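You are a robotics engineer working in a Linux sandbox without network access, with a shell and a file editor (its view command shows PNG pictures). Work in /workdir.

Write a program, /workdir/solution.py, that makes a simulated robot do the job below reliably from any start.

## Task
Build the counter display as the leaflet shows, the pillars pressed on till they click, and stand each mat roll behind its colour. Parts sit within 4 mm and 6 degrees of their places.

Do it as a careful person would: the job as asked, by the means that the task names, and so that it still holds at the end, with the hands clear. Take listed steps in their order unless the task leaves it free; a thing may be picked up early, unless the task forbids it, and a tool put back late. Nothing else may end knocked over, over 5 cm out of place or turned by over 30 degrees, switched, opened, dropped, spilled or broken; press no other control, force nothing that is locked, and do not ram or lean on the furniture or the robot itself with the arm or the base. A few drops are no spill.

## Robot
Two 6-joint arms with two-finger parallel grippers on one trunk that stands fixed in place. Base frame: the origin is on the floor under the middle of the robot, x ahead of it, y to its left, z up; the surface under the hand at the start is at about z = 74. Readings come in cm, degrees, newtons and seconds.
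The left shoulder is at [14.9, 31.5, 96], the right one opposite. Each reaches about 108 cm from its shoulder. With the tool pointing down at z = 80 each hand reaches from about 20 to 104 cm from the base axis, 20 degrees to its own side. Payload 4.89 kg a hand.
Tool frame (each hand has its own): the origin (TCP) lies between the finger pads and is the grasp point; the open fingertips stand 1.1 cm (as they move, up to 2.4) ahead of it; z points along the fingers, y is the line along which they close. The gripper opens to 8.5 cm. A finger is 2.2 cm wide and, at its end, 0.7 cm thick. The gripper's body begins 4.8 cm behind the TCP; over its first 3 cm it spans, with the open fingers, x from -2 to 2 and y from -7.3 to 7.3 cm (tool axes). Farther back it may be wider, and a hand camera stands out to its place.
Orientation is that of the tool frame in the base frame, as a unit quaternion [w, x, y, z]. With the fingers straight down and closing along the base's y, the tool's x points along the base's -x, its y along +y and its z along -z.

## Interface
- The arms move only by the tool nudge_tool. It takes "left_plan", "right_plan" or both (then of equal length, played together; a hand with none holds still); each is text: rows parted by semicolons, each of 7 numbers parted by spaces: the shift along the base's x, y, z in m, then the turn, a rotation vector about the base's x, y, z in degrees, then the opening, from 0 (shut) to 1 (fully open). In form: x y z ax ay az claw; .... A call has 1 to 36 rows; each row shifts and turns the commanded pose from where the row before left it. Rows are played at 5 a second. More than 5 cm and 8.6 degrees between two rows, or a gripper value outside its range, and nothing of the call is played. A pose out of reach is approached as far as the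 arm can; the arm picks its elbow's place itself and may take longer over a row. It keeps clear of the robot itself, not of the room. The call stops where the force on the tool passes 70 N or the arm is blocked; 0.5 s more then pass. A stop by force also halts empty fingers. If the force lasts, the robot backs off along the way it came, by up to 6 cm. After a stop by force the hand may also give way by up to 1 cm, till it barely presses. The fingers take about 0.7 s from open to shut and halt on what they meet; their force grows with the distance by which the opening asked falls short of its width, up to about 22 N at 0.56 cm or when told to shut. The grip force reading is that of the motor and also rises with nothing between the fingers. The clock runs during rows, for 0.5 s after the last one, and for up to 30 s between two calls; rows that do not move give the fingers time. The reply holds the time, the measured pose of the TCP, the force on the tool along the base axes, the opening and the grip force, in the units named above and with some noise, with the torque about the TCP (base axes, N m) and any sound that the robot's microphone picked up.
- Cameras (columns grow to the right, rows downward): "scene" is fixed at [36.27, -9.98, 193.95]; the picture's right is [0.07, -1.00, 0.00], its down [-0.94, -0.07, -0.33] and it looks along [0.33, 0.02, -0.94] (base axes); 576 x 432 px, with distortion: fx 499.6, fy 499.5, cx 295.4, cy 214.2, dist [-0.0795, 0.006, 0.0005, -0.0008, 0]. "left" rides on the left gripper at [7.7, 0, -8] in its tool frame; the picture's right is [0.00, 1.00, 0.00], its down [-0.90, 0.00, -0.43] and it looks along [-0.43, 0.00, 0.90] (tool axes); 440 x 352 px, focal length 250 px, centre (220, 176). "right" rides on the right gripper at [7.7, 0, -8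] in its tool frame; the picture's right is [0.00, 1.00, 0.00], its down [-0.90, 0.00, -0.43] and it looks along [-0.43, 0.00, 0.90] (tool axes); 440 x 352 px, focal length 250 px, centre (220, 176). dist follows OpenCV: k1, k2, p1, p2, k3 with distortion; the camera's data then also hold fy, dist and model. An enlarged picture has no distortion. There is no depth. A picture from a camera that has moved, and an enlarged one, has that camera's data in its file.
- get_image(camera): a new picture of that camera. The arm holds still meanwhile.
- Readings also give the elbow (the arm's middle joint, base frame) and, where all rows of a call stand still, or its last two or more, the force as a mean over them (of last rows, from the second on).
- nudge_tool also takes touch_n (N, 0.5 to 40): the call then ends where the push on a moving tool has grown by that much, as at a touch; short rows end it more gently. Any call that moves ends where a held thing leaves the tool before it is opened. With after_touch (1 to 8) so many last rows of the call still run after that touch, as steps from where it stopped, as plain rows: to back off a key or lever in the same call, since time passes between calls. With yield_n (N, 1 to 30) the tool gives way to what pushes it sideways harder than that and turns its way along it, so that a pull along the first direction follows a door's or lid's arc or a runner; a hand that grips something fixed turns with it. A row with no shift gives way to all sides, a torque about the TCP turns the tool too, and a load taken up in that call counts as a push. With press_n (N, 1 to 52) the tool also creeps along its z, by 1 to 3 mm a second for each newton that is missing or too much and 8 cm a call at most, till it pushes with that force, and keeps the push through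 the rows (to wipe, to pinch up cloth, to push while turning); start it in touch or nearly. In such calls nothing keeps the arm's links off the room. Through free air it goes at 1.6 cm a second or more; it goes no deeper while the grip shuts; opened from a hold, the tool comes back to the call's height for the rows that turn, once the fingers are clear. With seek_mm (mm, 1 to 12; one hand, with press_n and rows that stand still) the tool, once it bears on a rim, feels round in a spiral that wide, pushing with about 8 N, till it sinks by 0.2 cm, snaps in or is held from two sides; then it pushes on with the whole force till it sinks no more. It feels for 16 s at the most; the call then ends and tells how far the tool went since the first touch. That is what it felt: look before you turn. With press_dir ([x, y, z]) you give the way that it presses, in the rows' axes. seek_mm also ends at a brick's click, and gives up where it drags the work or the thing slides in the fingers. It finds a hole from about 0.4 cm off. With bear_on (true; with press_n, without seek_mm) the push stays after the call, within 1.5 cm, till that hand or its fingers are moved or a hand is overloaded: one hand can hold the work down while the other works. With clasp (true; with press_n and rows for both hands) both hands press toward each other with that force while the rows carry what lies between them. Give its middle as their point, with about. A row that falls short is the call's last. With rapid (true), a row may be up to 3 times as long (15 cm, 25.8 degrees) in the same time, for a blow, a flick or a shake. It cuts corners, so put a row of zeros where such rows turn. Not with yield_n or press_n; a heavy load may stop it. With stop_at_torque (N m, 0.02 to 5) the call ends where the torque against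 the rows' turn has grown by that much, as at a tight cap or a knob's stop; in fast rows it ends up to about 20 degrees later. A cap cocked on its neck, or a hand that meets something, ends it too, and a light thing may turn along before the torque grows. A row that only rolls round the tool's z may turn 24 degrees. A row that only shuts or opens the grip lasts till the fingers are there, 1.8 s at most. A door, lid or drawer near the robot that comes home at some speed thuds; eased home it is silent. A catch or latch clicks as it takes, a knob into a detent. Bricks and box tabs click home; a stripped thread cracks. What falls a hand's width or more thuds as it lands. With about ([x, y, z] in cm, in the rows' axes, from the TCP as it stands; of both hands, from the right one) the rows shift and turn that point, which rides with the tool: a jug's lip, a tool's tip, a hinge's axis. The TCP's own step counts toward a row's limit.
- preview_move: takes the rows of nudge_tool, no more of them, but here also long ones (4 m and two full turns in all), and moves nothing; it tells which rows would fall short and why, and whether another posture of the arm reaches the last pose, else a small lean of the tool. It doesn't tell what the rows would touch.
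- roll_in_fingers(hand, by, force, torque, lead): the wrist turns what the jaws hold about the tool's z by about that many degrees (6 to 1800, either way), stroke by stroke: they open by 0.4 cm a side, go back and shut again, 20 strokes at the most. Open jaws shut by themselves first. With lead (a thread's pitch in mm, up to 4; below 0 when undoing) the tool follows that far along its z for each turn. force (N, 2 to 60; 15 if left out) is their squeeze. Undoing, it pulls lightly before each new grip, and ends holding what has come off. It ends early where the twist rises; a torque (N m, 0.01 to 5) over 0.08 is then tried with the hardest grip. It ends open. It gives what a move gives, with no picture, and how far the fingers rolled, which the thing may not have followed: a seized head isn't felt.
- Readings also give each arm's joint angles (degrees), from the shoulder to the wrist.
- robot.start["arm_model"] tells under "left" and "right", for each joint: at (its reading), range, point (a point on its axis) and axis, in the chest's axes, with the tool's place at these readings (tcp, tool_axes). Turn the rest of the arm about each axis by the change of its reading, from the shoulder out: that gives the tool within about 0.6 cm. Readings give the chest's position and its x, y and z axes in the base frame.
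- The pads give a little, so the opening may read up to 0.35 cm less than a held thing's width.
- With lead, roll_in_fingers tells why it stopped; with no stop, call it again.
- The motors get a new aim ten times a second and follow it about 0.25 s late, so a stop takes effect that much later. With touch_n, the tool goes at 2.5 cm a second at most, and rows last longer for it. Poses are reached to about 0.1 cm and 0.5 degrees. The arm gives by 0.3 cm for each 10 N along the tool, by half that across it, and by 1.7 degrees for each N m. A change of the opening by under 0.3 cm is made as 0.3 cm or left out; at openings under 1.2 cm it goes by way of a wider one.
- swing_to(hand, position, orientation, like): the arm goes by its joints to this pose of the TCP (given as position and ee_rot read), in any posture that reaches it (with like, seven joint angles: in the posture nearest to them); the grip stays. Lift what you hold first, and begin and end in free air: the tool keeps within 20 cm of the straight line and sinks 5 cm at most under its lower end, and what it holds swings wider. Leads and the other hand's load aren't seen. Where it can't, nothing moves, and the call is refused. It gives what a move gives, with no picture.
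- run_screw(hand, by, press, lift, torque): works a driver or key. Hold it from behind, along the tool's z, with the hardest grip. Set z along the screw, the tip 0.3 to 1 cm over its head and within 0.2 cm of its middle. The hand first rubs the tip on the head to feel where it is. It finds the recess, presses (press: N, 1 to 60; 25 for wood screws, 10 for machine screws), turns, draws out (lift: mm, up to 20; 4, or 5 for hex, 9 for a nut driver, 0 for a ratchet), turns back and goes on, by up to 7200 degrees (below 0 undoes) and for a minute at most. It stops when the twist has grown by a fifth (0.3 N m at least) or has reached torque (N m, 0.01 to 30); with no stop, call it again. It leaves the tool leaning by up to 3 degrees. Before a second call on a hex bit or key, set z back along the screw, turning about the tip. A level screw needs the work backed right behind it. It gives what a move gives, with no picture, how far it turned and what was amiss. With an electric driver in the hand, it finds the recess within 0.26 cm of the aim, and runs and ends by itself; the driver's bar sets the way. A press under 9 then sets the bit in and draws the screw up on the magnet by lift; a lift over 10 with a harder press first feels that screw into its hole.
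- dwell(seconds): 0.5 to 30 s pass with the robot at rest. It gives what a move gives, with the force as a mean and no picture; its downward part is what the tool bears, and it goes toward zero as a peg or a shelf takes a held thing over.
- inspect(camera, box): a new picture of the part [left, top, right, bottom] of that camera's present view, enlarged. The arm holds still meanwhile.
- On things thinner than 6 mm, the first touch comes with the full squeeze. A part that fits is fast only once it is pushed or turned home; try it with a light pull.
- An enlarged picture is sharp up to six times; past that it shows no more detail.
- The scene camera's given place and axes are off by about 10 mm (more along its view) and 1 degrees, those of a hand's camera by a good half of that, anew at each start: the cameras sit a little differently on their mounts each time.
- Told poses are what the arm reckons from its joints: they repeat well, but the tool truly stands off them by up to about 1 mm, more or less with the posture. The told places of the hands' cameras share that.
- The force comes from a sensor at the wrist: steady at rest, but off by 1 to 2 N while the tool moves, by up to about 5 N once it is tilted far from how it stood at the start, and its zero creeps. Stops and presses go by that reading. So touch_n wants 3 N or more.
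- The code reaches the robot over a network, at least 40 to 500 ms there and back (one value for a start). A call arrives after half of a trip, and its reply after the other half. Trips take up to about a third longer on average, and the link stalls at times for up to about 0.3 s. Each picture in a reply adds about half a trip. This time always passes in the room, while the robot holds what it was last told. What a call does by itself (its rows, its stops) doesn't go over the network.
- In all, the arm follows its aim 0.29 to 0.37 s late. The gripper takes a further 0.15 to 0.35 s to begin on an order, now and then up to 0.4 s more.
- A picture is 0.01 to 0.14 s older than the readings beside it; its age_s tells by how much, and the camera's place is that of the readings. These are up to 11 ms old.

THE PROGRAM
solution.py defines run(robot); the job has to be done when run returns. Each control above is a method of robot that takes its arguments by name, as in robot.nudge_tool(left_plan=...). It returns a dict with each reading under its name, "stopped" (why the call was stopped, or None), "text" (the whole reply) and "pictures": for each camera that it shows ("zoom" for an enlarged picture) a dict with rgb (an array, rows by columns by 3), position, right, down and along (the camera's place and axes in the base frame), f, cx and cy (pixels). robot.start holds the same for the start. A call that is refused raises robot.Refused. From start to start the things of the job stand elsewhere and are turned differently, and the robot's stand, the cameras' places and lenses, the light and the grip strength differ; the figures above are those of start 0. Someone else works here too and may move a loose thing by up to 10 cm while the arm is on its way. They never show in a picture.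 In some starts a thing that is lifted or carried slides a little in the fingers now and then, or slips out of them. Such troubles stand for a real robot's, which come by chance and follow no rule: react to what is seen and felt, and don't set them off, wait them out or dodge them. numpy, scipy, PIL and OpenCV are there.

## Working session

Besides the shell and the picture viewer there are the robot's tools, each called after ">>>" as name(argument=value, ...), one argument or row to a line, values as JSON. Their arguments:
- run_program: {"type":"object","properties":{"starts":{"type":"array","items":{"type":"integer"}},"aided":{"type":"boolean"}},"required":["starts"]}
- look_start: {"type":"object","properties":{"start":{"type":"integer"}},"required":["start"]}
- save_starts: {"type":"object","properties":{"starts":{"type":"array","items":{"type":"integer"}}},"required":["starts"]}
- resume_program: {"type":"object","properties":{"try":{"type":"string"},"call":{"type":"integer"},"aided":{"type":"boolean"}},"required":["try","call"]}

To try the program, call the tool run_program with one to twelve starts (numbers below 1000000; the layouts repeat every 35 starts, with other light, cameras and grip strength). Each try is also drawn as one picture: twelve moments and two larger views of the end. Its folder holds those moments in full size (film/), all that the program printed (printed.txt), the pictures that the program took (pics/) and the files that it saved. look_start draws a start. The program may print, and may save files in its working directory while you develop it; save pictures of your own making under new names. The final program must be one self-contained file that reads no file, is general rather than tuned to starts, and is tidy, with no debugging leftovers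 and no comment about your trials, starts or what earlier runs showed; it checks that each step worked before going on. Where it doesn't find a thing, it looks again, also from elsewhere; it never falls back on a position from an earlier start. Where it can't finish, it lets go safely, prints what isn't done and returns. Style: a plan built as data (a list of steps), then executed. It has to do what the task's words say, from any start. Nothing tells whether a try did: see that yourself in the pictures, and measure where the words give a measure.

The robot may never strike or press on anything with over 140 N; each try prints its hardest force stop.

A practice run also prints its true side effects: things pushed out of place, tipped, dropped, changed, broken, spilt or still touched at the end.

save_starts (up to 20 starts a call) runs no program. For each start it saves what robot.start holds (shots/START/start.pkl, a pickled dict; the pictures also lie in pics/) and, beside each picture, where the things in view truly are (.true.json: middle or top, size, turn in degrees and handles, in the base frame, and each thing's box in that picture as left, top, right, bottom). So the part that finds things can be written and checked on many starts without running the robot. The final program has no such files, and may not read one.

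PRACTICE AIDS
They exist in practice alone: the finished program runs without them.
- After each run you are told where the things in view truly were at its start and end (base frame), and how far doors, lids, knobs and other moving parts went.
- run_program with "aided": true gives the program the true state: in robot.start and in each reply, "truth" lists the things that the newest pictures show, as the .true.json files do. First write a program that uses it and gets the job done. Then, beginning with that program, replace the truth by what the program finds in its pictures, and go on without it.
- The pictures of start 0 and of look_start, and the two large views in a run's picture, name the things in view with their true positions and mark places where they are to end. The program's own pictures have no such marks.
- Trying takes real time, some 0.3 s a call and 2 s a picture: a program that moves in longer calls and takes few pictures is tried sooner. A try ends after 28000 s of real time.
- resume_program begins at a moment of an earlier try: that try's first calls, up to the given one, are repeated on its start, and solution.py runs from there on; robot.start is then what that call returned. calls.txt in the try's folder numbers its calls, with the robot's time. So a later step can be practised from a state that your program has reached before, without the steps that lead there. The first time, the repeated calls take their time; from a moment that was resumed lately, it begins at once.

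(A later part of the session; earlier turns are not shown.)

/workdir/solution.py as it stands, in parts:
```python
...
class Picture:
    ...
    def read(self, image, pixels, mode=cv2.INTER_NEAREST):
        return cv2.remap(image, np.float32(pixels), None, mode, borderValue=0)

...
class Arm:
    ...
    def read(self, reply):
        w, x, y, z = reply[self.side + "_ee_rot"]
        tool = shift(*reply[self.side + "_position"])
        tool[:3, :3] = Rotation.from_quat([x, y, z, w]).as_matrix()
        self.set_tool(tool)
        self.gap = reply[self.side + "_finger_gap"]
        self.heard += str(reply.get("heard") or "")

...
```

View /workdir/v/a.png

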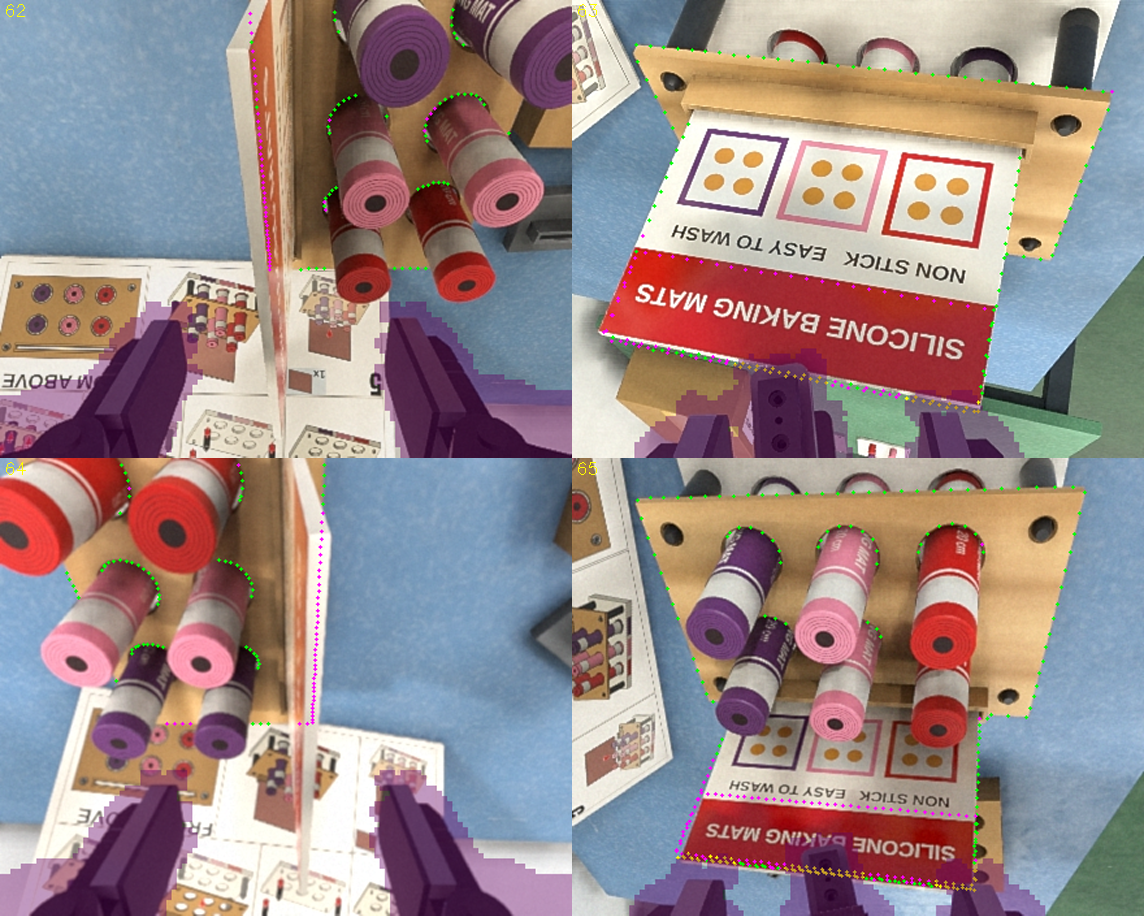

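```bash
cd /workdir && md5sum solution.py final_v2.py && wc -l solution.py && python3 -c "import ast;ast.parse(open('solution.py').read());print('ok')" && grep -n -i -E "truth|open\(|pickle|start [0-9]|trial|debug" solution.py | head; cat chk.py | head -60
```

```text
07274227021b0ea5b517510db490673e  solution.py
07274227021b0ea5b517510db490673e  final_v2.py
2161 solution.py
ok
314:    """What each pixel shows. A channel that is clipped may in truth be brighter than it reads."""
1989:    def is_open(self, work):
2009:    def is_open(self, work):
2120:            if step.is_open(work):
2140:    return [step for step in plan if step.is_open(work)]
"""lines: start | base x y yaw | roll roll card(x y yaw) roll roll deck(x y yaw) roll roll | pillars"""
import sys,numpy as np
ST=[(x,y) for x in(-10.4,10.4) for y in(-5.7,5.7)]
for line in sys.stdin:
    if not line.strip(): continue
    s,b,m,p=[np.array(q.split(),float) for q in line.split('|')]
    rolls=np.r_[m[0:4],m[7:11],m[14:18]].reshape(6,2); card=m[4:7]; deck=m[11:14]; p=p.reshape(-1,2)
    def errs(yaw):
        a=np.radians(yaw); R=np.array([[np.cos(a),np.sin(a)],[-np.sin(a),np.cos(a)]]); L=lambda q:R@(q-b[:2])
        er=[min(np.linalg.norm(L(r)-(x,y)) for y in(-4.2,1.6)) for r,x in zip(rolls,(-5.8,-5.8,0,0,5.8,5.8))]
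        ep=[min(np.linalg.norm(L(q)-t) for t in ST) for q in p]
        return max(ep),np.linalg.norm(L(deck[:2])),max(er),np.linalg.norm(L(card[:2])-(0,5.7))
    e=min((errs(b[2]+d) for d in np.arange(-.5,.51,.1)),key=max)
    print(int(s[0]),'mm: pillars(%d) %.1f deck %.1f rolls %.1f card %.1f'%(len(p),*(10*np.array(e))),' deg: deck %.0f card %.0f'%((deck[2]-b[2]+180)%360-180,(card[2]-b[2]+90)%180-90))
```

```bash
cd /workdir && ls; ls tries 2>/dev/null | tail -5; cat ends.py
```

```text
__pycache__
cal.py
cal0.py
cal1.py
cal2.py
cal3.py
cal4.py
cardset.pkl
chk.py
col0.py
col1.py
dev.py
e1.py
e2.py
e3.py
e4.py
e5.py
e50.py
e51.py
e52.py
e53.py
e54.py
e55.py
e56.py
e57.py
e58.py
e6.py
e60.py
e61.py
e62.py
e63.py
e64.py
e65.py
e66.py
e67.py
e68.py
ed.py
ends.py
exp1.py
exp2.py
fake.py
final_v1.py
final_v2.py
fit0.py
hold.py
inject.py
l2.py
l3.py
labelset.pkl
lay.py
lib0.py
mc.py
mc1.txt
mc2.py
mk.sh
mkdev.sh
mkfinal.sh
mkinj.sh
mkres.py
mont.py
o0.txt
o1.txt
o2.txt
ov0.py
pics
rollset.pkl
runs
scene96.pkl
settle.py
sheet.py
shots
show.py
sm.py
solution.py
src
src_019
src_025
src_035
src_038
src_039
src_041
src_042
src_044
src_045
src_051
src_056
src_060
src_061
src_064
st.py
st2.py
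start0
supset.pkl
t1.py
t10.py
t11.py
t12.py
t13.py
t14.py
t15.py
t16.py
t169.py
t17.py
t18.py
t19.py
t199.py
t2.py
t20.py
t21.py
t22.py
t23.py
t24.py
t25.py
t26.py
t27.py
t28.py
t29.py
t3.py
t30.py
t31.py
t32.py
t33.py
t34.py
t35.py
t36.py
t37.py
t38.py
t39.py
t4.py
t40.py
t41.py
t42.py
t43.py
t44.py
t45.py
t46.py
t47.py
t48.py
t49.py
t5.py
t50.py
t51.py
t52.py
t53.py
t54.py
t6.py
t60.py
t61.py
t62.py
t63.py
t64.py
t65.py
t66.py
t67.py
t68.py
t69.py
t7.py
t70.py
t71.py
t72.py
t73.py
t74.py
t75.py
t76.py
t77.py
t78.py
t79.py
t8.py
t80.py
t81.py
t82.py
t83.py
t84.py
t85.py
t86.py
t87.py
t88.py
t89.py
t9.py
tab.py
td_new.txt
td_new2.txt
td_old.txt
tdeck.py
tfp.py
truth.py
v
v.sh
wrap.py
x0.npy
z.py
import sys,glob,json,numpy as np
from PIL import Image,ImageDraw
ds=sorted(glob.glob(f'runs/{sys.argv[1]}_*')); o=Image.new('RGB',(4*330,3*300))
for k,d in enumerate(ds):
    im=Image.open(d+'/film.png').convert('RGB').crop((150,720,440,960)).resize((330,300),Image.LANCZOS) if len(sys.argv)>2 else None
    if im is None:
        f=sorted(glob.glob(d+'/film/*.png'))[-1]; im=Image.open(f).convert('RGB'); w,h=im.size
        im=im.crop((int(w*.22),int(h*.3),int(w*.72),int(h*.82))).resize((330,300),Image.LANCZOS)
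    ImageDraw.Draw(im).text((4,4),d.split('start')[-1],fill='yellow'); o.paste(im,((k%4)*330,(k//4)*300))
o.save('v/a.png')
```

>>> run_program(
  starts=[1027,1028,1029,1030,1031,1032,1033,1034,1035,1036,1037,1038],
)

```text
start 1027: the program ran to its end; ended at 720 s after 292 calls; force stops 0; side effects: none; picture: runs/066_start1027/film.png
truly, at the start (base frame, cm): display base middle [86.7, 2.4, 75.5], turned -7.0 degrees; mat roll middle [79.8, 30.5, 82.1], turned 79.0 degrees; mat roll middle [76.2, 23.1, 82.1], turned 129.0 degrees; header card middle [97.8, 26.2, 83.1], turned -79.0 degrees; mat roll middle [72.5, 34.1, 82.1], turned -71.0 degrees; mat roll middle [81.7, 25.0, 82.1], turned 179.0 degrees; hole deck middle [93.1, -22.7, 75.3], turned 3.0 degrees; mat roll middle [78.0, 36.0, 82.1], turned -21.0 degrees; mat roll middle [74.3, 28.6, 82.1], turned 29.0 degrees; pillar middle [67.6, -10.9, 77.5], turned -108.0 degrees; pillar middle [74.2, -16.7, 75.0], turned -41.0 degrees; pillar middle [66.0, -25.1, 77.5], turned -90.0 degrees; pillar middle [76.3, -32.8, 77.5], turned -99.0 degrees; roll holder middle [77.1, 29.6, 75.6], turned -71.0 degrees; card holder middle [97.8, 26.2, 75.7], turned -79.0 degrees
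truly, at the end (base frame, cm): display base middle [86.6, 2.3, 75.5], turned -8.0 degrees; mat roll middle [81.0, 4.8, 82.7], turned 26.0 degrees; mat roll middle [80.2, -1.1, 82.7], turned 106.0 degrees; header card middle [87.3, 8.0, 90.1], turned -8.0 degrees; mat roll middle [86.0, -1.8, 82.7], turned -94.0 degrees; mat roll middle [86.8, 4.0, 82.7], turned 66.0 degrees; hole deck middle [86.5, 2.4, 83.3], turned -8.0 degrees; mat roll middle [91.7, -2.6, 82.7], turned 72.0 degrees; mat roll middle [92.4, 3.3, 82.7], turned 25.0 degrees; pillar middle [97.6, 6.6, 79.6], turned -86.0 degrees; pillar middle [75.5, -1.9, 79.6], turned -157.0 degrees; pillar middle [96.1, -4.7, 79.6], turned -83.0 degrees; pillar middle [77.0, 9.4, 79.6], turned -77.0 degrees
looking round: the base is not to be seen
The display is built.

start 1028: the program ran to its end; ended at 604 s after 253 calls; force stops 0; side effects: none; picture: runs/066_start1028/film.png
truly, at the start (base frame, cm): display base middle [85.5, 5.1, 75.5], turned -176.0 degrees; mat roll middle [84.8, 27.3, 82.1], turned 63.0 degrees; mat roll middle [79.3, 21.2, 82.1], turned 113.0 degrees; header card middle [96.4, 32.2, 83.1], turned -82.0 degrees; mat roll middle [78.7, 32.7, 82.1], turned -87.0 degrees; mat roll middle [85.1, 21.5, 82.1], turned 163.0 degrees; hole deck middle [89.8, -26.6, 75.3], turned -117.0 degrees; mat roll middle [84.4, 33.1, 82.1], turned -37.0 degrees; mat roll middle [79.0, 27.0, 82.1], turned 13.0 degrees; pillar middle [73.9, -8.7, 77.5], turned -78.0 degrees; pillar middle [67.6, -16.6, 77.5], turned -103.0 degrees; pillar middle [73.3, -22.1, 75.0], turned -92.0 degrees; pillar middle [66.4, -26.8, 77.5], turned -65.0 degrees; roll holder middle [81.9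, 27.1, 75.6], turned -87.0 degrees; card holder middle [96.4, 32.2, 75.7], turned -82.0 degrees
truly, at the end (base frame, cm): display base middle [85.5, 5.1, 75.5], turned -176.0 degrees; mat roll middle [91.1, 9.7, 82.7], turned 142.0 degrees; mat roll middle [91.4, 3.9, 82.7], turned 57.0 degrees; header card middle [86.1, -0.6, 90.1], turned 4.0 degrees; mat roll middle [85.4, 9.4, 82.7], turned -83.0 degrees; mat roll middle [85.8, 3.5, 82.7], turned 152.0 degrees; hole deck middle [85.6, 5.1, 83.3], turned -176.0 degrees; mat roll middle [79.5, 8.9, 82.7], turned -78.0 degrees; mat roll middle [79.9, 3.0, 82.7], turned -12.0 degrees; pillar middle [74.7, 10.0, 79.6], turned -85.0 degrees; pillar middle [75.6, -1.3, 79.6], turned -160.0 degrees; pillar middle [96.3, 0.2, 79.6], turned -46.0 degrees
The display is built.

start 1029: the program ran to its end; ended at 696 s after 270 calls; force stops 0; side effects: none; picture: runs/066_start1029/film.png
truly, at the start (base frame, cm): display base middle [88.9, -9.0, 75.5], turned -18.0 degrees; mat roll middle [81.0, 21.5, 82.1], turned 81.0 degrees; mat roll middle [77.6, 14.0, 82.1], turned 131.0 degrees; header card middle [96.9, 13.7, 83.1], turned -84.0 degrees; mat roll middle [73.5, 24.9, 82.1], turned -69.0 degrees; mat roll middle [83.0, 16.1, 82.1], turned -179.0 degrees; hole deck middle [90.8, -38.5, 75.3], turned 60.0 degrees; mat roll middle [79.0, 26.9, 82.1], turned -19.0 degrees; mat roll middle [75.6, 19.5, 82.1], turned 31.0 degrees; pillar middle [69.4, -14.7, 75.0], turned -126.0 degrees; pillar middle [73.0, -32.6, 77.5], turned -122.0 degrees; pillar middle [72.4, -24.4, 77.5], turned -118.0 degrees; pillar middle [68.2, -42.8, 75.0], turned 1.0 degrees; roll holder middle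 [78.3, 20.5, 75.6], turned -69.0 degrees; card holder middle [96.9, 13.7, 75.7], turned -84.0 degrees
truly, at the end (base frame, cm): display base middle [88.8, -9.0, 75.5], turned -18.0 degrees; mat roll middle [83.7, -5.5, 82.7], turned 22.0 degrees; mat roll middle [81.9, -11.1, 82.7], turned 113.0 degrees; header card middle [90.6, -3.5, 90.1], turned -18.0 degrees; mat roll middle [87.6, -12.9, 82.7], turned -87.0 degrees; mat roll middle [89.3, -7.3, 82.7], turned 146.0 degrees; hole deck middle [88.8, -8.9, 83.3], turned -18.0 degrees; mat roll middle [94.9, -9.1, 82.7], turned 42.0 degrees; mat roll middle [93.1, -14.6, 82.7], turned -32.0 degrees; pillar middle [77.2, -11.2, 79.6], turned 147.0 degrees; pillar middle [100.5, -6.7, 79.6], turned -109.0 degrees; pillar middle [97.0, -17.6, 79.6], turned -105.0 degrees; pillar middle [80.7, -0.3, 79.6], turned -154.0 degrees
The display is built.

start 1030: the program ran to its end; ended at 643 s after 249 calls; force stops 0; side effects: none; picture: runs/066_start1030/film.png
truly, at the start (base frame, cm): display base middle [82.6, -10.2, 75.5], turned -14.0 degrees; mat roll middle [81.5, 17.3, 82.1], turned 94.0 degrees; mat roll middle [80.0, 9.2, 82.1], turned 144.0 degrees; header card middle [98.2, 23.8, 83.1], turned -102.0 degrees; mat roll middle [73.5, 18.8, 82.1], turned -56.0 degrees; mat roll middle [84.8, 12.5, 82.1], turned -166.0 degrees; hole deck middle [88.9, -43.9, 75.3], turned 7.0 degrees; mat roll middle [78.2, 22.1, 82.1], turned -6.0 degrees; mat roll middle [76.7, 14.0, 82.1], turned 44.0 degrees; pillar middle [77.9, -26.4, 75.0], turned 29.0 degrees; pillar middle [68.0, -24.9, 77.5], turned -100.0 degrees; pillar middle [68.5, -38.0, 77.5], turned -72.0 degrees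; pillar middle [84.6, -30.9, 77.5], turned -71.0 degrees
truly, at the end (base frame, cm): display base middle [82.6, -10.2, 75.5], turned -14.0 degrees; mat roll middle [77.4, -7.4, 82.7], turned 51.0 degrees; mat roll middle [75.9, -12.9, 82.7], turned 131.0 degrees; header card middle [83.9, -4.7, 90.1], turned 166.0 degrees; mat roll middle [81.6, -14.3, 82.7], turned -69.0 degrees; mat roll middle [82.9, -8.6, 82.7], turned -134.0 degrees; hole deck middle [82.6, -10.3, 83.3], turned -14.0 degrees; mat roll middle [88.6, -10.0, 82.7], turned 41.0 degrees; mat roll middle [87.2, -15.7, 82.7], turned 61.0 degrees; pillar middle [71.2, -13.3, 79.6], turned -163.0 degrees; pillar middle [91.4, -18.2, 79.6], turned -98.0 degrees; pillar middle [73.9, -2.2, 79.6], turned -41.0 degrees; pillar middle [94.1, -7.1, 79.6], turned -56.0 degrees
The display is built.

start 1031: the program ran to its end; ended at 699 s after 254 calls; force stops 0; side effects: none; picture: runs/066_start1031/film.png
truly, at the start (base frame, cm): display base middle [79.1, 6.1, 75.5], turned -25.0 degrees; mat roll middle [78.3, 33.5, 82.1], turned 44.0 degrees; mat roll middle [71.1, 29.6, 82.1], turned 94.0 degrees; header card middle [98.6, 36.9, 83.1], turned -123.0 degrees; mat roll middle [74.4, 40.7, 82.1], turned -106.0 degrees; mat roll middle [76.6, 27.9, 82.1], turned 144.0 degrees; hole deck middle [78.6, -25.3, 75.3], turned -91.0 degrees; mat roll middle [79.9, 39.1, 82.1], turned -56.0 degrees; mat roll middle [72.7, 35.1, 82.1], turned -6.0 degrees; pillar middle [61.2, -1.8, 77.5], turned -89.0 degrees; pillar middle [66.3, -16.0, 77.5], turned -125.0 degrees; pillar middle [63.2, -22.3, 77.5], turned -76.0 degrees; pillar middle [67.4, -21.6, 77.5], turned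 -70.0 degrees; roll holder middle [75.5, 34.3, 75.6], turned -106.0 degrees
truly, at the end (base frame, cm): display base middle [79.1, 6.1, 75.5], turned -25.0 degrees; mat roll middle [74.6, 9.9, 82.7], turned -26.0 degrees; mat roll middle [72.2, 4.6, 82.7], turned 69.0 degrees; header card middle [81.5, 11.1, 90.1], turned 155.0 degrees; mat roll middle [77.3, 2.2, 82.7], turned -146.0 degrees; mat roll middle [79.7, 7.4, 82.7], turned -46.0 degrees; hole deck middle [79.1, 6.0, 83.3], turned -25.0 degrees; mat roll middle [85.0, 4.9, 82.7], turned 39.0 degrees; mat roll middle [82.6, -0.3, 82.7], turned -61.0 degrees; pillar middle [91.0, 6.9, 79.6], turned -69.0 degrees; pillar middle [86.2, -3.5, 79.6], turned -119.0 degrees; pillar middle [72.0, 15.6, 79.6], turned -41.0 degrees; pillar middle [67.3, 5.2, 79.6], turned -65.0 degrees
The display is built.

start 1032: the program ran to its end; ended at 689 s after 286 calls; force stops 0; side effects: none; picture: runs/066_start1032/film.png
truly, at the start (base frame, cm): display base middle [82.0, 0.0, 75.5], turned -90.0 degrees; mat roll middle [85.9, 28.3, 82.1], turned 78.0 degrees; mat roll middle [82.1, 21.0, 82.1], turned 128.0 degrees; header card middle [106.9, 27.5, 83.1], turned -84.0 degrees; mat roll middle [78.6, 32.1, 82.1], turned -72.0 degrees; mat roll middle [87.7, 22.8, 82.1], turned 178.0 degrees; hole deck middle [87.9, -30.6, 75.3], turned -106.0 degrees; mat roll middle [84.1, 33.8, 82.1], turned -22.0 degrees; mat roll middle [80.4, 26.5, 82.1], turned 28.0 degrees; pillar middle [69.7, -5.8, 75.0], turned 129.0 degrees; pillar middle [72.1, -16.5, 75.0], turned -152.0 degrees; pillar middle [71.9, -28.2, 75.0], turned -175.0 degrees; pillar middle [69.7, -34.0, 77.5], turned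 -81.0 degrees
truly, at the end (base frame, cm): display base middle [81.9, -0.1, 75.5], turned -90.0 degrees; mat roll middle [77.7, 5.7, 82.7], turned 32.0 degrees; mat roll middle [83.4, 5.6, 82.7], turned 83.0 degrees; header card middle [87.9, -0.2, 90.1], turned -90.0 degrees; mat roll middle [83.5, -0.1, 82.7], turned -88.0 degrees; mat roll middle [77.7, -0.2, 82.7], turned -167.0 degrees; hole deck middle [81.8, -0.2, 83.3], turned -90.0 degrees; mat roll middle [83.4, -6.0, 82.7], turned 68.0 degrees; mat roll middle [77.6, -6.0, 82.7], turned 28.0 degrees; pillar middle [76.3, 10.3, 79.6], turned -151.0 degrees; pillar middle [87.5, -10.6, 79.6], turned 149.0 degrees; pillar middle [76.1, -10.5, 79.6], turned 151.0 degrees; pillar middle [87.7, 10.2, 79.6], turned -51.0 degrees
The display is built.

start 1033: the program ran to its end; ended at 645 s after 276 calls; force stops 0; side effects: none; picture: runs/066_start1033/film.png
truly, at the start (base frame, cm): display base middle [87.5, -4.7, 75.5], turned 84.0 degrees; mat roll middle [83.2, 23.2, 82.1], turned 30.0 degrees; mat roll middle [75.3, 21.1, 82.1], turned 80.0 degrees; header card middle [104.0, 26.7, 83.1], turned -84.0 degrees; mat roll middle [81.1, 31.1, 82.1], turned -120.0 degrees; mat roll middle [80.3, 18.2, 82.1], turned 130.0 degrees; hole deck middle [96.2, -39.1, 75.3], turned -108.0 degrees; mat roll middle [86.1, 28.2, 82.1], turned -70.0 degrees; mat roll middle [78.2, 26.1, 82.1], turned -20.0 degrees; pillar middle [82.8, -20.6, 77.5], turned -105.0 degrees; pillar middle [72.5, -23.8, 77.5], turned -97.0 degrees; pillar middle [78.4, -32.8, 77.5], turned -83.0 degrees; pillar middle [73.2, -39.3, 77.5], turned -116.0 degrees
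truly, at the end (base frame, cm): display base middle [87.4, -4.7, 75.5], turned 84.0 degrees; mat roll middle [85.2, -10.4, 82.7], turned -21.0 degrees; mat roll middle [90.9, -10.9, 82.7], turned 74.0 degrees; header card middle [81.8, -4.0, 90.1], turned -96.0 degrees; mat roll middle [85.9, -4.4, 82.7], turned -171.0 degrees; mat roll middle [91.6, -5.2, 82.7], turned 169.0 degrees; hole deck middle [87.4, -4.7, 83.3], turned 84.0 degrees; mat roll middle [86.4, 1.3, 82.7], turned -121.0 degrees; mat roll middle [92.1, 0.7, 82.7], turned -86.0 degrees; pillar middle [92.0, -15.7, 79.6], turned -96.0 degrees; pillar middle [94.2, 5.0, 79.6], turned -88.0 degrees; pillar middle [82.8, 6.2, 79.6], turned -59.0 degrees; pillar middle [80.7, -14.5, 79.6], turned -82.0 degrees
The display is built.

start 1034: the program ran to its end; ended at 591 s after 251 calls; force stops 0; side effects: none; picture: runs/066_start1034/film.png
truly, at the start (base frame, cm): display base middle [77.9, -12.9, 75.5], turned -177.0 degrees; mat roll middle [76.1, 13.1, 82.1], turned 46.0 degrees; mat roll middle [69.1, 8.9, 82.1], turned 96.0 degrees; header card middle [94.5, 11.4, 83.1], turned -87.0 degrees; mat roll middle [71.9, 20.1, 82.1], turned -104.0 degrees; mat roll middle [74.7, 7.4, 82.1], turned 146.0 degrees; hole deck middle [83.8, -40.3, 75.3], turned -161.0 degrees; mat roll middle [77.6, 18.7, 82.1], turned -54.0 degrees; mat roll middle [70.5, 14.5, 82.1], turned -4.0 degrees; pillar middle [63.9, -26.4, 77.5], turned -97.0 degrees; pillar middle [67.0, -32.8, 77.5], turned -105.0 degrees; pillar middle [73.7, -25.2, 77.5], turned -101.0 degrees; pillar middle [66.1, -46.1, 77.5], turned -56.0 degrees; roll holder middle [73.3, 13.8, 75.6], turned -104.0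 degrees
truly, at the end (base frame, cm): display base middle [77.9, -12.9, 75.5], turned -177.0 degrees; mat roll middle [83.7, -14.1, 82.7], turned 69.0 degrees; header card middle [78.3, -18.5, 90.1], turned 3.0 degrees; mat roll middle [77.7, -8.5, 82.7], turned -86.0 degrees; mat roll middle [78.0, -14.3, 82.7], turned 134.0 degrees; hole deck middle [77.9, -12.8, 83.3], turned -177.0 degrees; mat roll middle [71.9, -8.9, 82.7], turned -81.0 degrees; mat roll middle [72.1, -14.7, 82.7], turned -16.0 degrees; pillar middle [88.6, -18.0, 79.6], turned -94.0 degrees; pillar middle [67.8, -19.1, 79.6], turned -102.0 degrees; pillar middle [67.1, -7.8, 79.6], turned -82.0 degrees
The display is built.

start 1035: the program ran to its end; ended at 642 s after 258 calls; force stops 0; side effects: none; picture: runs/066_start1035/film.png
truly, at the start (base frame, cm): display base middle [81.2, 11.0, 75.5], turned -107.0 degrees; mat roll middle [79.9, 40.3, 82.1], turned 75.0 degrees; mat roll middle [75.8, 33.2, 82.1], turned 125.0 degrees; header card middle [92.5, 39.7, 83.1], turned -89.0 degrees; mat roll middle [72.8, 44.4, 82.1], turned -75.0 degrees; mat roll middle [81.4, 34.7, 82.1], turned 175.0 degrees; hole deck middle [86.6, -21.0, 75.3], turned -79.0 degrees; mat roll middle [78.4, 45.9, 82.1], turned -25.0 degrees; mat roll middle [74.3, 38.8, 82.1], turned 25.0 degrees; pillar middle [66.2, 3.7, 75.0], turned -83.0 degrees; pillar middle [67.2, -9.7, 77.5], turned -53.0 degrees; pillar middle [66.5, -15.7, 75.0], turned 117.0 degrees; pillar middle [63.6, -25.4, 75.0], turned -10.0 degrees; roll holder middle [77.1, 39.6, 75.6], turned -75.0 degrees
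truly, at the end (base frame, cm): display base middle [81.2, 11.0, 75.5], turned -107.0 degrees; mat roll middle [78.9, 17.9, 82.7], turned -2.0 degrees; mat roll middle [84.3, 16.1, 82.7], turned 3.0 degrees; header card middle [86.7, 9.3, 90.1], turned -107.0 degrees; mat roll middle [82.7, 10.5, 82.7], turned -107.0 degrees; mat roll middle [77.1, 12.3, 82.7], turned 53.0 degrees; hole deck middle [81.2, 11.0, 83.3], turned -107.0 degrees; mat roll middle [81.0, 4.9, 82.7], turned 78.0 degrees; mat roll middle [75.4, 6.7, 82.7], turned -7.0 degrees; pillar middle [72.7, 2.7, 79.6], turned 163.0 degrees; pillar middle [83.6, -0.6, 79.6], turned -167.0 degrees; pillar middle [78.8, 22.6, 79.6], turned -153.0 degrees
The display is built.

start 1036: the program ran to its end; ended at 659 s after 263 calls; force stops 0; side effects: none; picture: runs/066_start1036/film.png
truly, at the start (base frame, cm): display base middle [79.0, -6.3, 75.5], turned -169.0 degrees; mat roll middle [71.0, 16.6, 82.1], turned 69.0 degrees; mat roll middle [66.1, 10.0, 82.1], turned 119.0 degrees; header card middle [86.2, 25.2, 83.1], turned -106.0 degrees; mat roll middle [64.4, 21.4, 82.1], turned -81.0 degrees; mat roll middle [71.8, 10.8, 82.1], turned 169.0 degrees; hole deck middle [82.3, -31.5, 75.3], turned -85.0 degrees; mat roll middle [70.1, 22.3, 82.1], turned -31.0 degrees; mat roll middle [65.2, 15.7, 82.1], turned 19.0 degrees; pillar middle [64.0, -22.9, 77.5], turned -92.0 degrees; pillar middle [68.9, -22.3, 77.5], turned -76.0 degrees; pillar middle [69.7, -36.9, 75.0], turned 82.0 degrees; pillar middle [64.0, -31.4, 75.0], turned 143.0 degrees; roll holder middle [68.1, 16.1, 75.6], turned -81.0 degrees; card holder middle [86.2, 25.2, 75.7], turned -106.0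 degrees
truly, at the end (base frame, cm): display base middle [79.0, -6.4, 75.5], turned -169.0 degrees; mat roll middle [83.8, -1.1, 82.7], turned 154.0 degrees; mat roll middle [84.9, -7.0, 82.7], turned 74.0 degrees; header card middle [80.1, -12.0, 90.1], turned -169.0 degrees; mat roll middle [78.3, -2.3, 82.7], turned -86.0 degrees; mat roll middle [79.2, -7.9, 82.7], turned 165.0 degrees; hole deck middle [79.0, -6.4, 83.3], turned -169.0 degrees; mat roll middle [73.5, -9.0, 82.7], turned -50.0 degrees; mat roll middle [72.5, -3.3, 82.7], turned 0.0 degrees; pillar middle [88.1, 1.2, 79.6], turned -65.0 degrees; pillar middle [90.3, -10.0, 79.6], turned -65.0 degrees; pillar middle [69.8, -13.9, 79.6], turned -169.0 degrees; pillar middle [67.7, -2.7, 79.6], turned -153.0 degrees
The display is built.

start 1037: the program ran to its end; ended at 654 s after 274 calls; force stops 0; side effects: none; picture: runs/066_start1037/film.png
truly, at the start (base frame, cm): display base middle [80.7, 3.2, 75.5], turned 79.0 degrees; mat roll middle [70.6, 29.3, 82.1], turned 64.0 degrees; mat roll middle [65.2, 23.2, 82.1], turned 114.0 degrees; header card middle [98.0, 34.7, 83.1], turned -63.0 degrees; mat roll middle [64.4, 34.7, 82.1], turned -86.0 degrees; mat roll middle [71.0, 23.5, 82.1], turned 164.0 degrees; hole deck middle [82.4, -28.2, 75.3], turned -96.0 degrees; mat roll middle [70.2, 35.1, 82.1], turned -36.0 degrees; mat roll middle [64.8, 28.9, 82.1], turned 14.0 degrees; pillar middle [65.7, -4.2, 75.0], turned 155.0 degrees; pillar middle [63.4, -12.9, 77.5], turned -118.0 degrees; pillar middle [68.1, -16.7, 77.5], turned -104.0 degrees; pillar middle [69.9, -22.3, 77.5], turned -114.0 degrees; roll holder middle [67.7, 29.1, 75.6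], turned -86.0 degrees
truly, at the end (base frame, cm): display base middle [80.6, 3.2, 75.5], turned 79.0 degrees; mat roll middle [77.9, -2.1, 82.7], turned -7.0 degrees; mat roll middle [83.6, -3.3, 82.7], turned 88.0 degrees; header card middle [75.0, 4.3, 90.1], turned -101.0 degrees; mat roll middle [79.1, 3.5, 82.7], turned -143.0 degrees; mat roll middle [84.8, 2.4, 82.7], turned -177.0 degrees; hole deck middle [80.6, 3.2, 83.3], turned 79.0 degrees; mat roll middle [80.1, 9.2, 82.7], turned -92.0 degrees; mat roll middle [85.8, 8.1, 82.7], turned -87.0 degrees; pillar middle [73.0, -5.9, 79.6], turned 17.0 degrees; pillar middle [88.2, 12.3, 79.6], turned -99.0 degrees; pillar middle [77.0, 14.5, 79.6], turned -85.0 degrees; pillar middle [84.2, -8.1, 79.6], turned -110.0 degrees
pillar 4 on its stud: the pillar is not where it was
The display is built.

start 1038: the program ran to its end; ended at 746 s after 301 calls; force stops 0; side effects: none; picture: runs/066_start1038/film.png
truly, at the start (base frame, cm): display base middle [88.8, -1.1, 75.5], turned -11.0 degrees; mat roll middle [77.9, 22.3, 82.1], turned 74.0 degrees; mat roll middle [73.7, 15.2, 82.1], turned 124.0 degrees; header card middle [95.2, 33.7, 83.1], turned -96.0 degrees; mat roll middle [70.9, 26.5, 82.1], turned -76.0 degrees; mat roll middle [79.3, 16.6, 82.1], turned 174.0 degrees; hole deck middle [91.7, -28.2, 75.3], turned -66.0 degrees; mat roll middle [76.5, 27.9, 82.1], turned -26.0 degrees; mat roll middle [72.3, 20.9, 82.1], turned 24.0 degrees; pillar middle [68.0, -17.8, 77.5], turned -79.0 degrees; pillar middle [76.0, -17.9, 77.5], turned -90.0 degrees; pillar middle [68.2, -26.3, 77.5], turned -60.0 degrees; pillar middle [73.9, -35.9, 75.0], turned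 -171.0 degrees
truly, at the end (base frame, cm): display base middle [88.7, -1.0, 75.5], turned -12.0 degrees; mat roll middle [83.4, 1.8, 82.7], turned 17.0 degrees; mat roll middle [82.2, -3.9, 82.7], turned 112.0 degrees; header card middle [90.0, 4.5, 90.1], turned 169.0 degrees; mat roll middle [88.0, -5.1, 82.7], turned -98.0 degrees; mat roll middle [89.1, 0.4, 82.7], turned 167.0 degrees; hole deck middle [88.8, -1.1, 83.3], turned -12.0 degrees; mat roll middle [94.8, -0.5, 82.7], turned -155.0 degrees; mat roll middle [93.6, -6.3, 82.7], turned -18.0 degrees; pillar middle [79.7, 6.7, 79.6], turned -60.0 degrees; pillar middle [100.1, 2.5, 79.6], turned -87.0 degrees; pillar middle [97.8, -8.7, 79.6], turned -42.0 degrees; pillar middle [77.4, -4.5, 79.6], turned -56.0 degrees
the back purple roll: the purple roll has slipped out of the fingers
The display is built.
```

```bash
cd /workdir && python3 chk.py <<'E'
1027|86.6 2.3 -8|81.0 4.8 80.2 -1.1 87.3 8.0 -8 86.0 -1.8 86.8 4.0 86.5 2.4 -8 91.7 -2.6 92.4 3.3|97.6 6.6 75.5 -1.9 96.1 -4.7 77.0 9.4
1028|85.5 5.1 -176|91.1 9.7 91.4 3.9 86.1 -0.6 4 85.4 9.4 85.8 3.5 85.6 5.1 -176 79.5 8.9 79.9 3.0|74.7 10.0 75.6 -1.3 96.3 0.2
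1029|88.8 -9.0 -18|83.7 -5.5 81.9 -11.1 90.6 -3.5 -18 87.6 -12.9 89.3 -7.3 88.8 -8.9 -18 94.9 -9.1 93.1 -14.6|77.2 -11.2 100.5 -6.7 97.0 -17.6 80.7 -0.3
1030|82.6 -10.2 -14|77.4 -7.4 75.9 -12.9 83.9 -4.7 166 81.6 -14.3 82.9 -8.6 82.6 -10.3 -14 88.6 -10.0 87.2 -15.7|71.2 -13.3 91.4 -18.2 73.9 -2.2 94.1 -7.1
1031|79.1 6.1 -25|74.6 9.9 72.2 4.6 81.5 11.1 155 77.3 2.2 79.7 7.4 79.1 6.0 -25 85.0 4.9 82.6 -0.3|91.0 6.9 86.2 -3.5 72.0 15.6 67.3 5.2
1032|81.9 -0.1 -90|77.7 5.7 83.4 5.6 87.9 -0.2 -90 83.5 -0.1 77.7 -0.2 81.8 -0.2 -90 83.4 -6.0 77.6 -6.0|76.3 10.3 87.5 -10.6 76.1 -10.5 87.7 10.2
1033|87.4 -4.7 84|85.2 -10.4 90.9 -10.9 81.8 -4.0 -96 85.9 -4.4 91.6 -5.2 87.4 -4.7 84 86.4 1.3 92.1 0.7|92.0 -15.7 94.2 5.0 82.8 6.2 80.7 -14.5
1034|77.9 -12.9 -177|83.7 -14.1 83.7 -14.1 78.3 -18.5 3 77.7 -8.5 78.0 -14.3 77.9 -12.8 -177 71.9 -8.9 72.1 -14.7|88.6 -18.0 67.8 -19.1 67.1 -7.8
1035|81.2 11.0 -107|78.9 17.9 84.3 16.1 86.7 9.3 -107 82.7 10.5 77.1 12.3 81.2 11.0 -107 81.0 4.9 75.4 6.7|72.7 2.7 83.6 -0.6 78.8 22.6
1036|79.0 -6.4 -169|83.8 -1.1 84.9 -7.0 80.1 -12.0 -169 78.3 -2.3 79.2 -7.9 79.0 -6.4 -169 73.5 -9.0 72.5 -3.3|88.1 1.2 90.3 -10.0 69.8 -13.9 67.7 -2.7
1037|80.6 3.2 79|77.9 -2.1 83.6 -3.3 75.0 4.3 -101 79.1 3.5 84.8 2.4 80.6 3.2 79 80.1 9.2 85.8 8.1|73.0 -5.9 88.2 12.3 77.0 14.5 84.2 -8.1
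1038|88.7 -1.0 -12|83.4 1.8 82.2 -3.9 90.0 4.5 169 88.0 -5.1 89.1 0.4 88.8 -1.1 -12 94.8 -0.5 93.6 -6.3|79.7 6.7 100.1 2.5 97.8 -8.7 77.4 -4.5
E
python3 ends.py 066; ls runs/066_start1034 runs/066_start1034/film; ls runs/066_start1034/pics | tail -8
```

```text
1027 mm: pillars(4) 1.0 deck 1.4 rolls 2.3 card 0.7  deg: deck 0 card 0
1028 mm: pillars(3) 0.9 deck 1.0 rolls 2.2 card 2.1  deg: deck 0 card 0
1029 mm: pillars(4) 1.0 deck 1.0 rolls 2.0 card 0.9  deg: deck 0 card 0
1030 mm: pillars(4) 0.9 deck 1.0 rolls 1.3 card 0.5  deg: deck 0 card 0
1031 mm: pillars(4) 1.3 deck 1.0 rolls 2.0 card 1.7  deg: deck 0 card 0
1032 mm: pillars(4) 0.5 deck 1.4 rolls 1.7 card 3.0  deg: deck 0 card 0
1033 mm: pillars(4) 1.4 deck 0.0 rolls 1.5 card 1.0  deg: deck 0 card 0
1034 mm: pillars(3) 2.0 deck 1.0 rolls 2.0 card 1.7  deg: deck 0 card 0
1035 mm: pillars(3) 0.2 deck 0.0 rolls 1.3 card 0.6  deg: deck 0 card 0
1036 mm: pillars(4) 0.7 deck 0.0 rolls 1.5 card 0.3  deg: deck 0 card 0
1037 mm: pillars(4) 0.3 deck 0.0 rolls 0.8 card 0.1  deg: deck 0 card 0
1038 mm: pillars(4) 1.2 deck 1.4 rolls 1.8 card 1.4  deg: deck 0 card 1
runs/066_start1034:
calls.txt
film
film.png
pics
printed.txt
solution.py

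runs/066_start1034/film:
00_0s.png
01_27s.png
02_50s.png
03_81s.png
04_141s.png
05_169s.png
06_215s.png
07_253s.png
08_325s.png
09_407s.png
10_478s.png
11_591s.png
282_right.json
282_right.png
285_left.json
285_left.png
287_left.json
287_left.png
289_left.json
289_left.png
```

View /workdir/v/a.png

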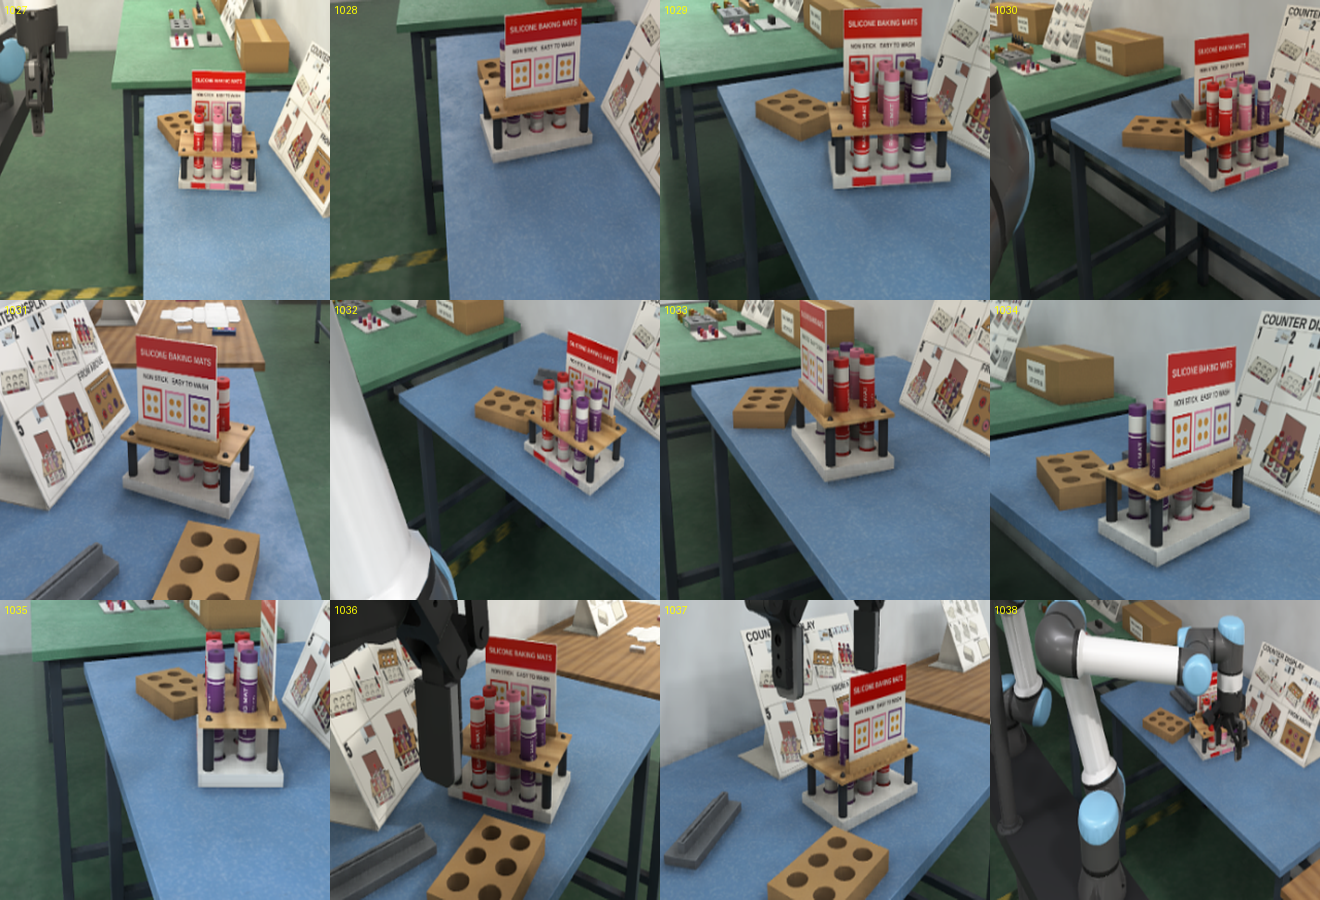

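```bash
cd /workdir && python3 - <<'E'
import glob
from PIL import Image,ImageDraw
o=Image.new('RGB',(4*440,3*352))
for r,s in enumerate((1028,1034,1035)):
    fs=sorted(glob.glob(f'runs/066_start{s}/pics/*.png'))
    fs=[f for f in fs if 'scene' not in f][-4:]
    for c,f in enumerate(fs):
        im=Image.open(f).convert('RGB').resize((440,352)); ImageDraw.Draw(im).text((4,4),f'{s} '+f.split('/')[-1],fill='yellow'); o.paste(im,(c*440,r*352))
o.save('v/b.png')
E
```

```text
(no output)
```

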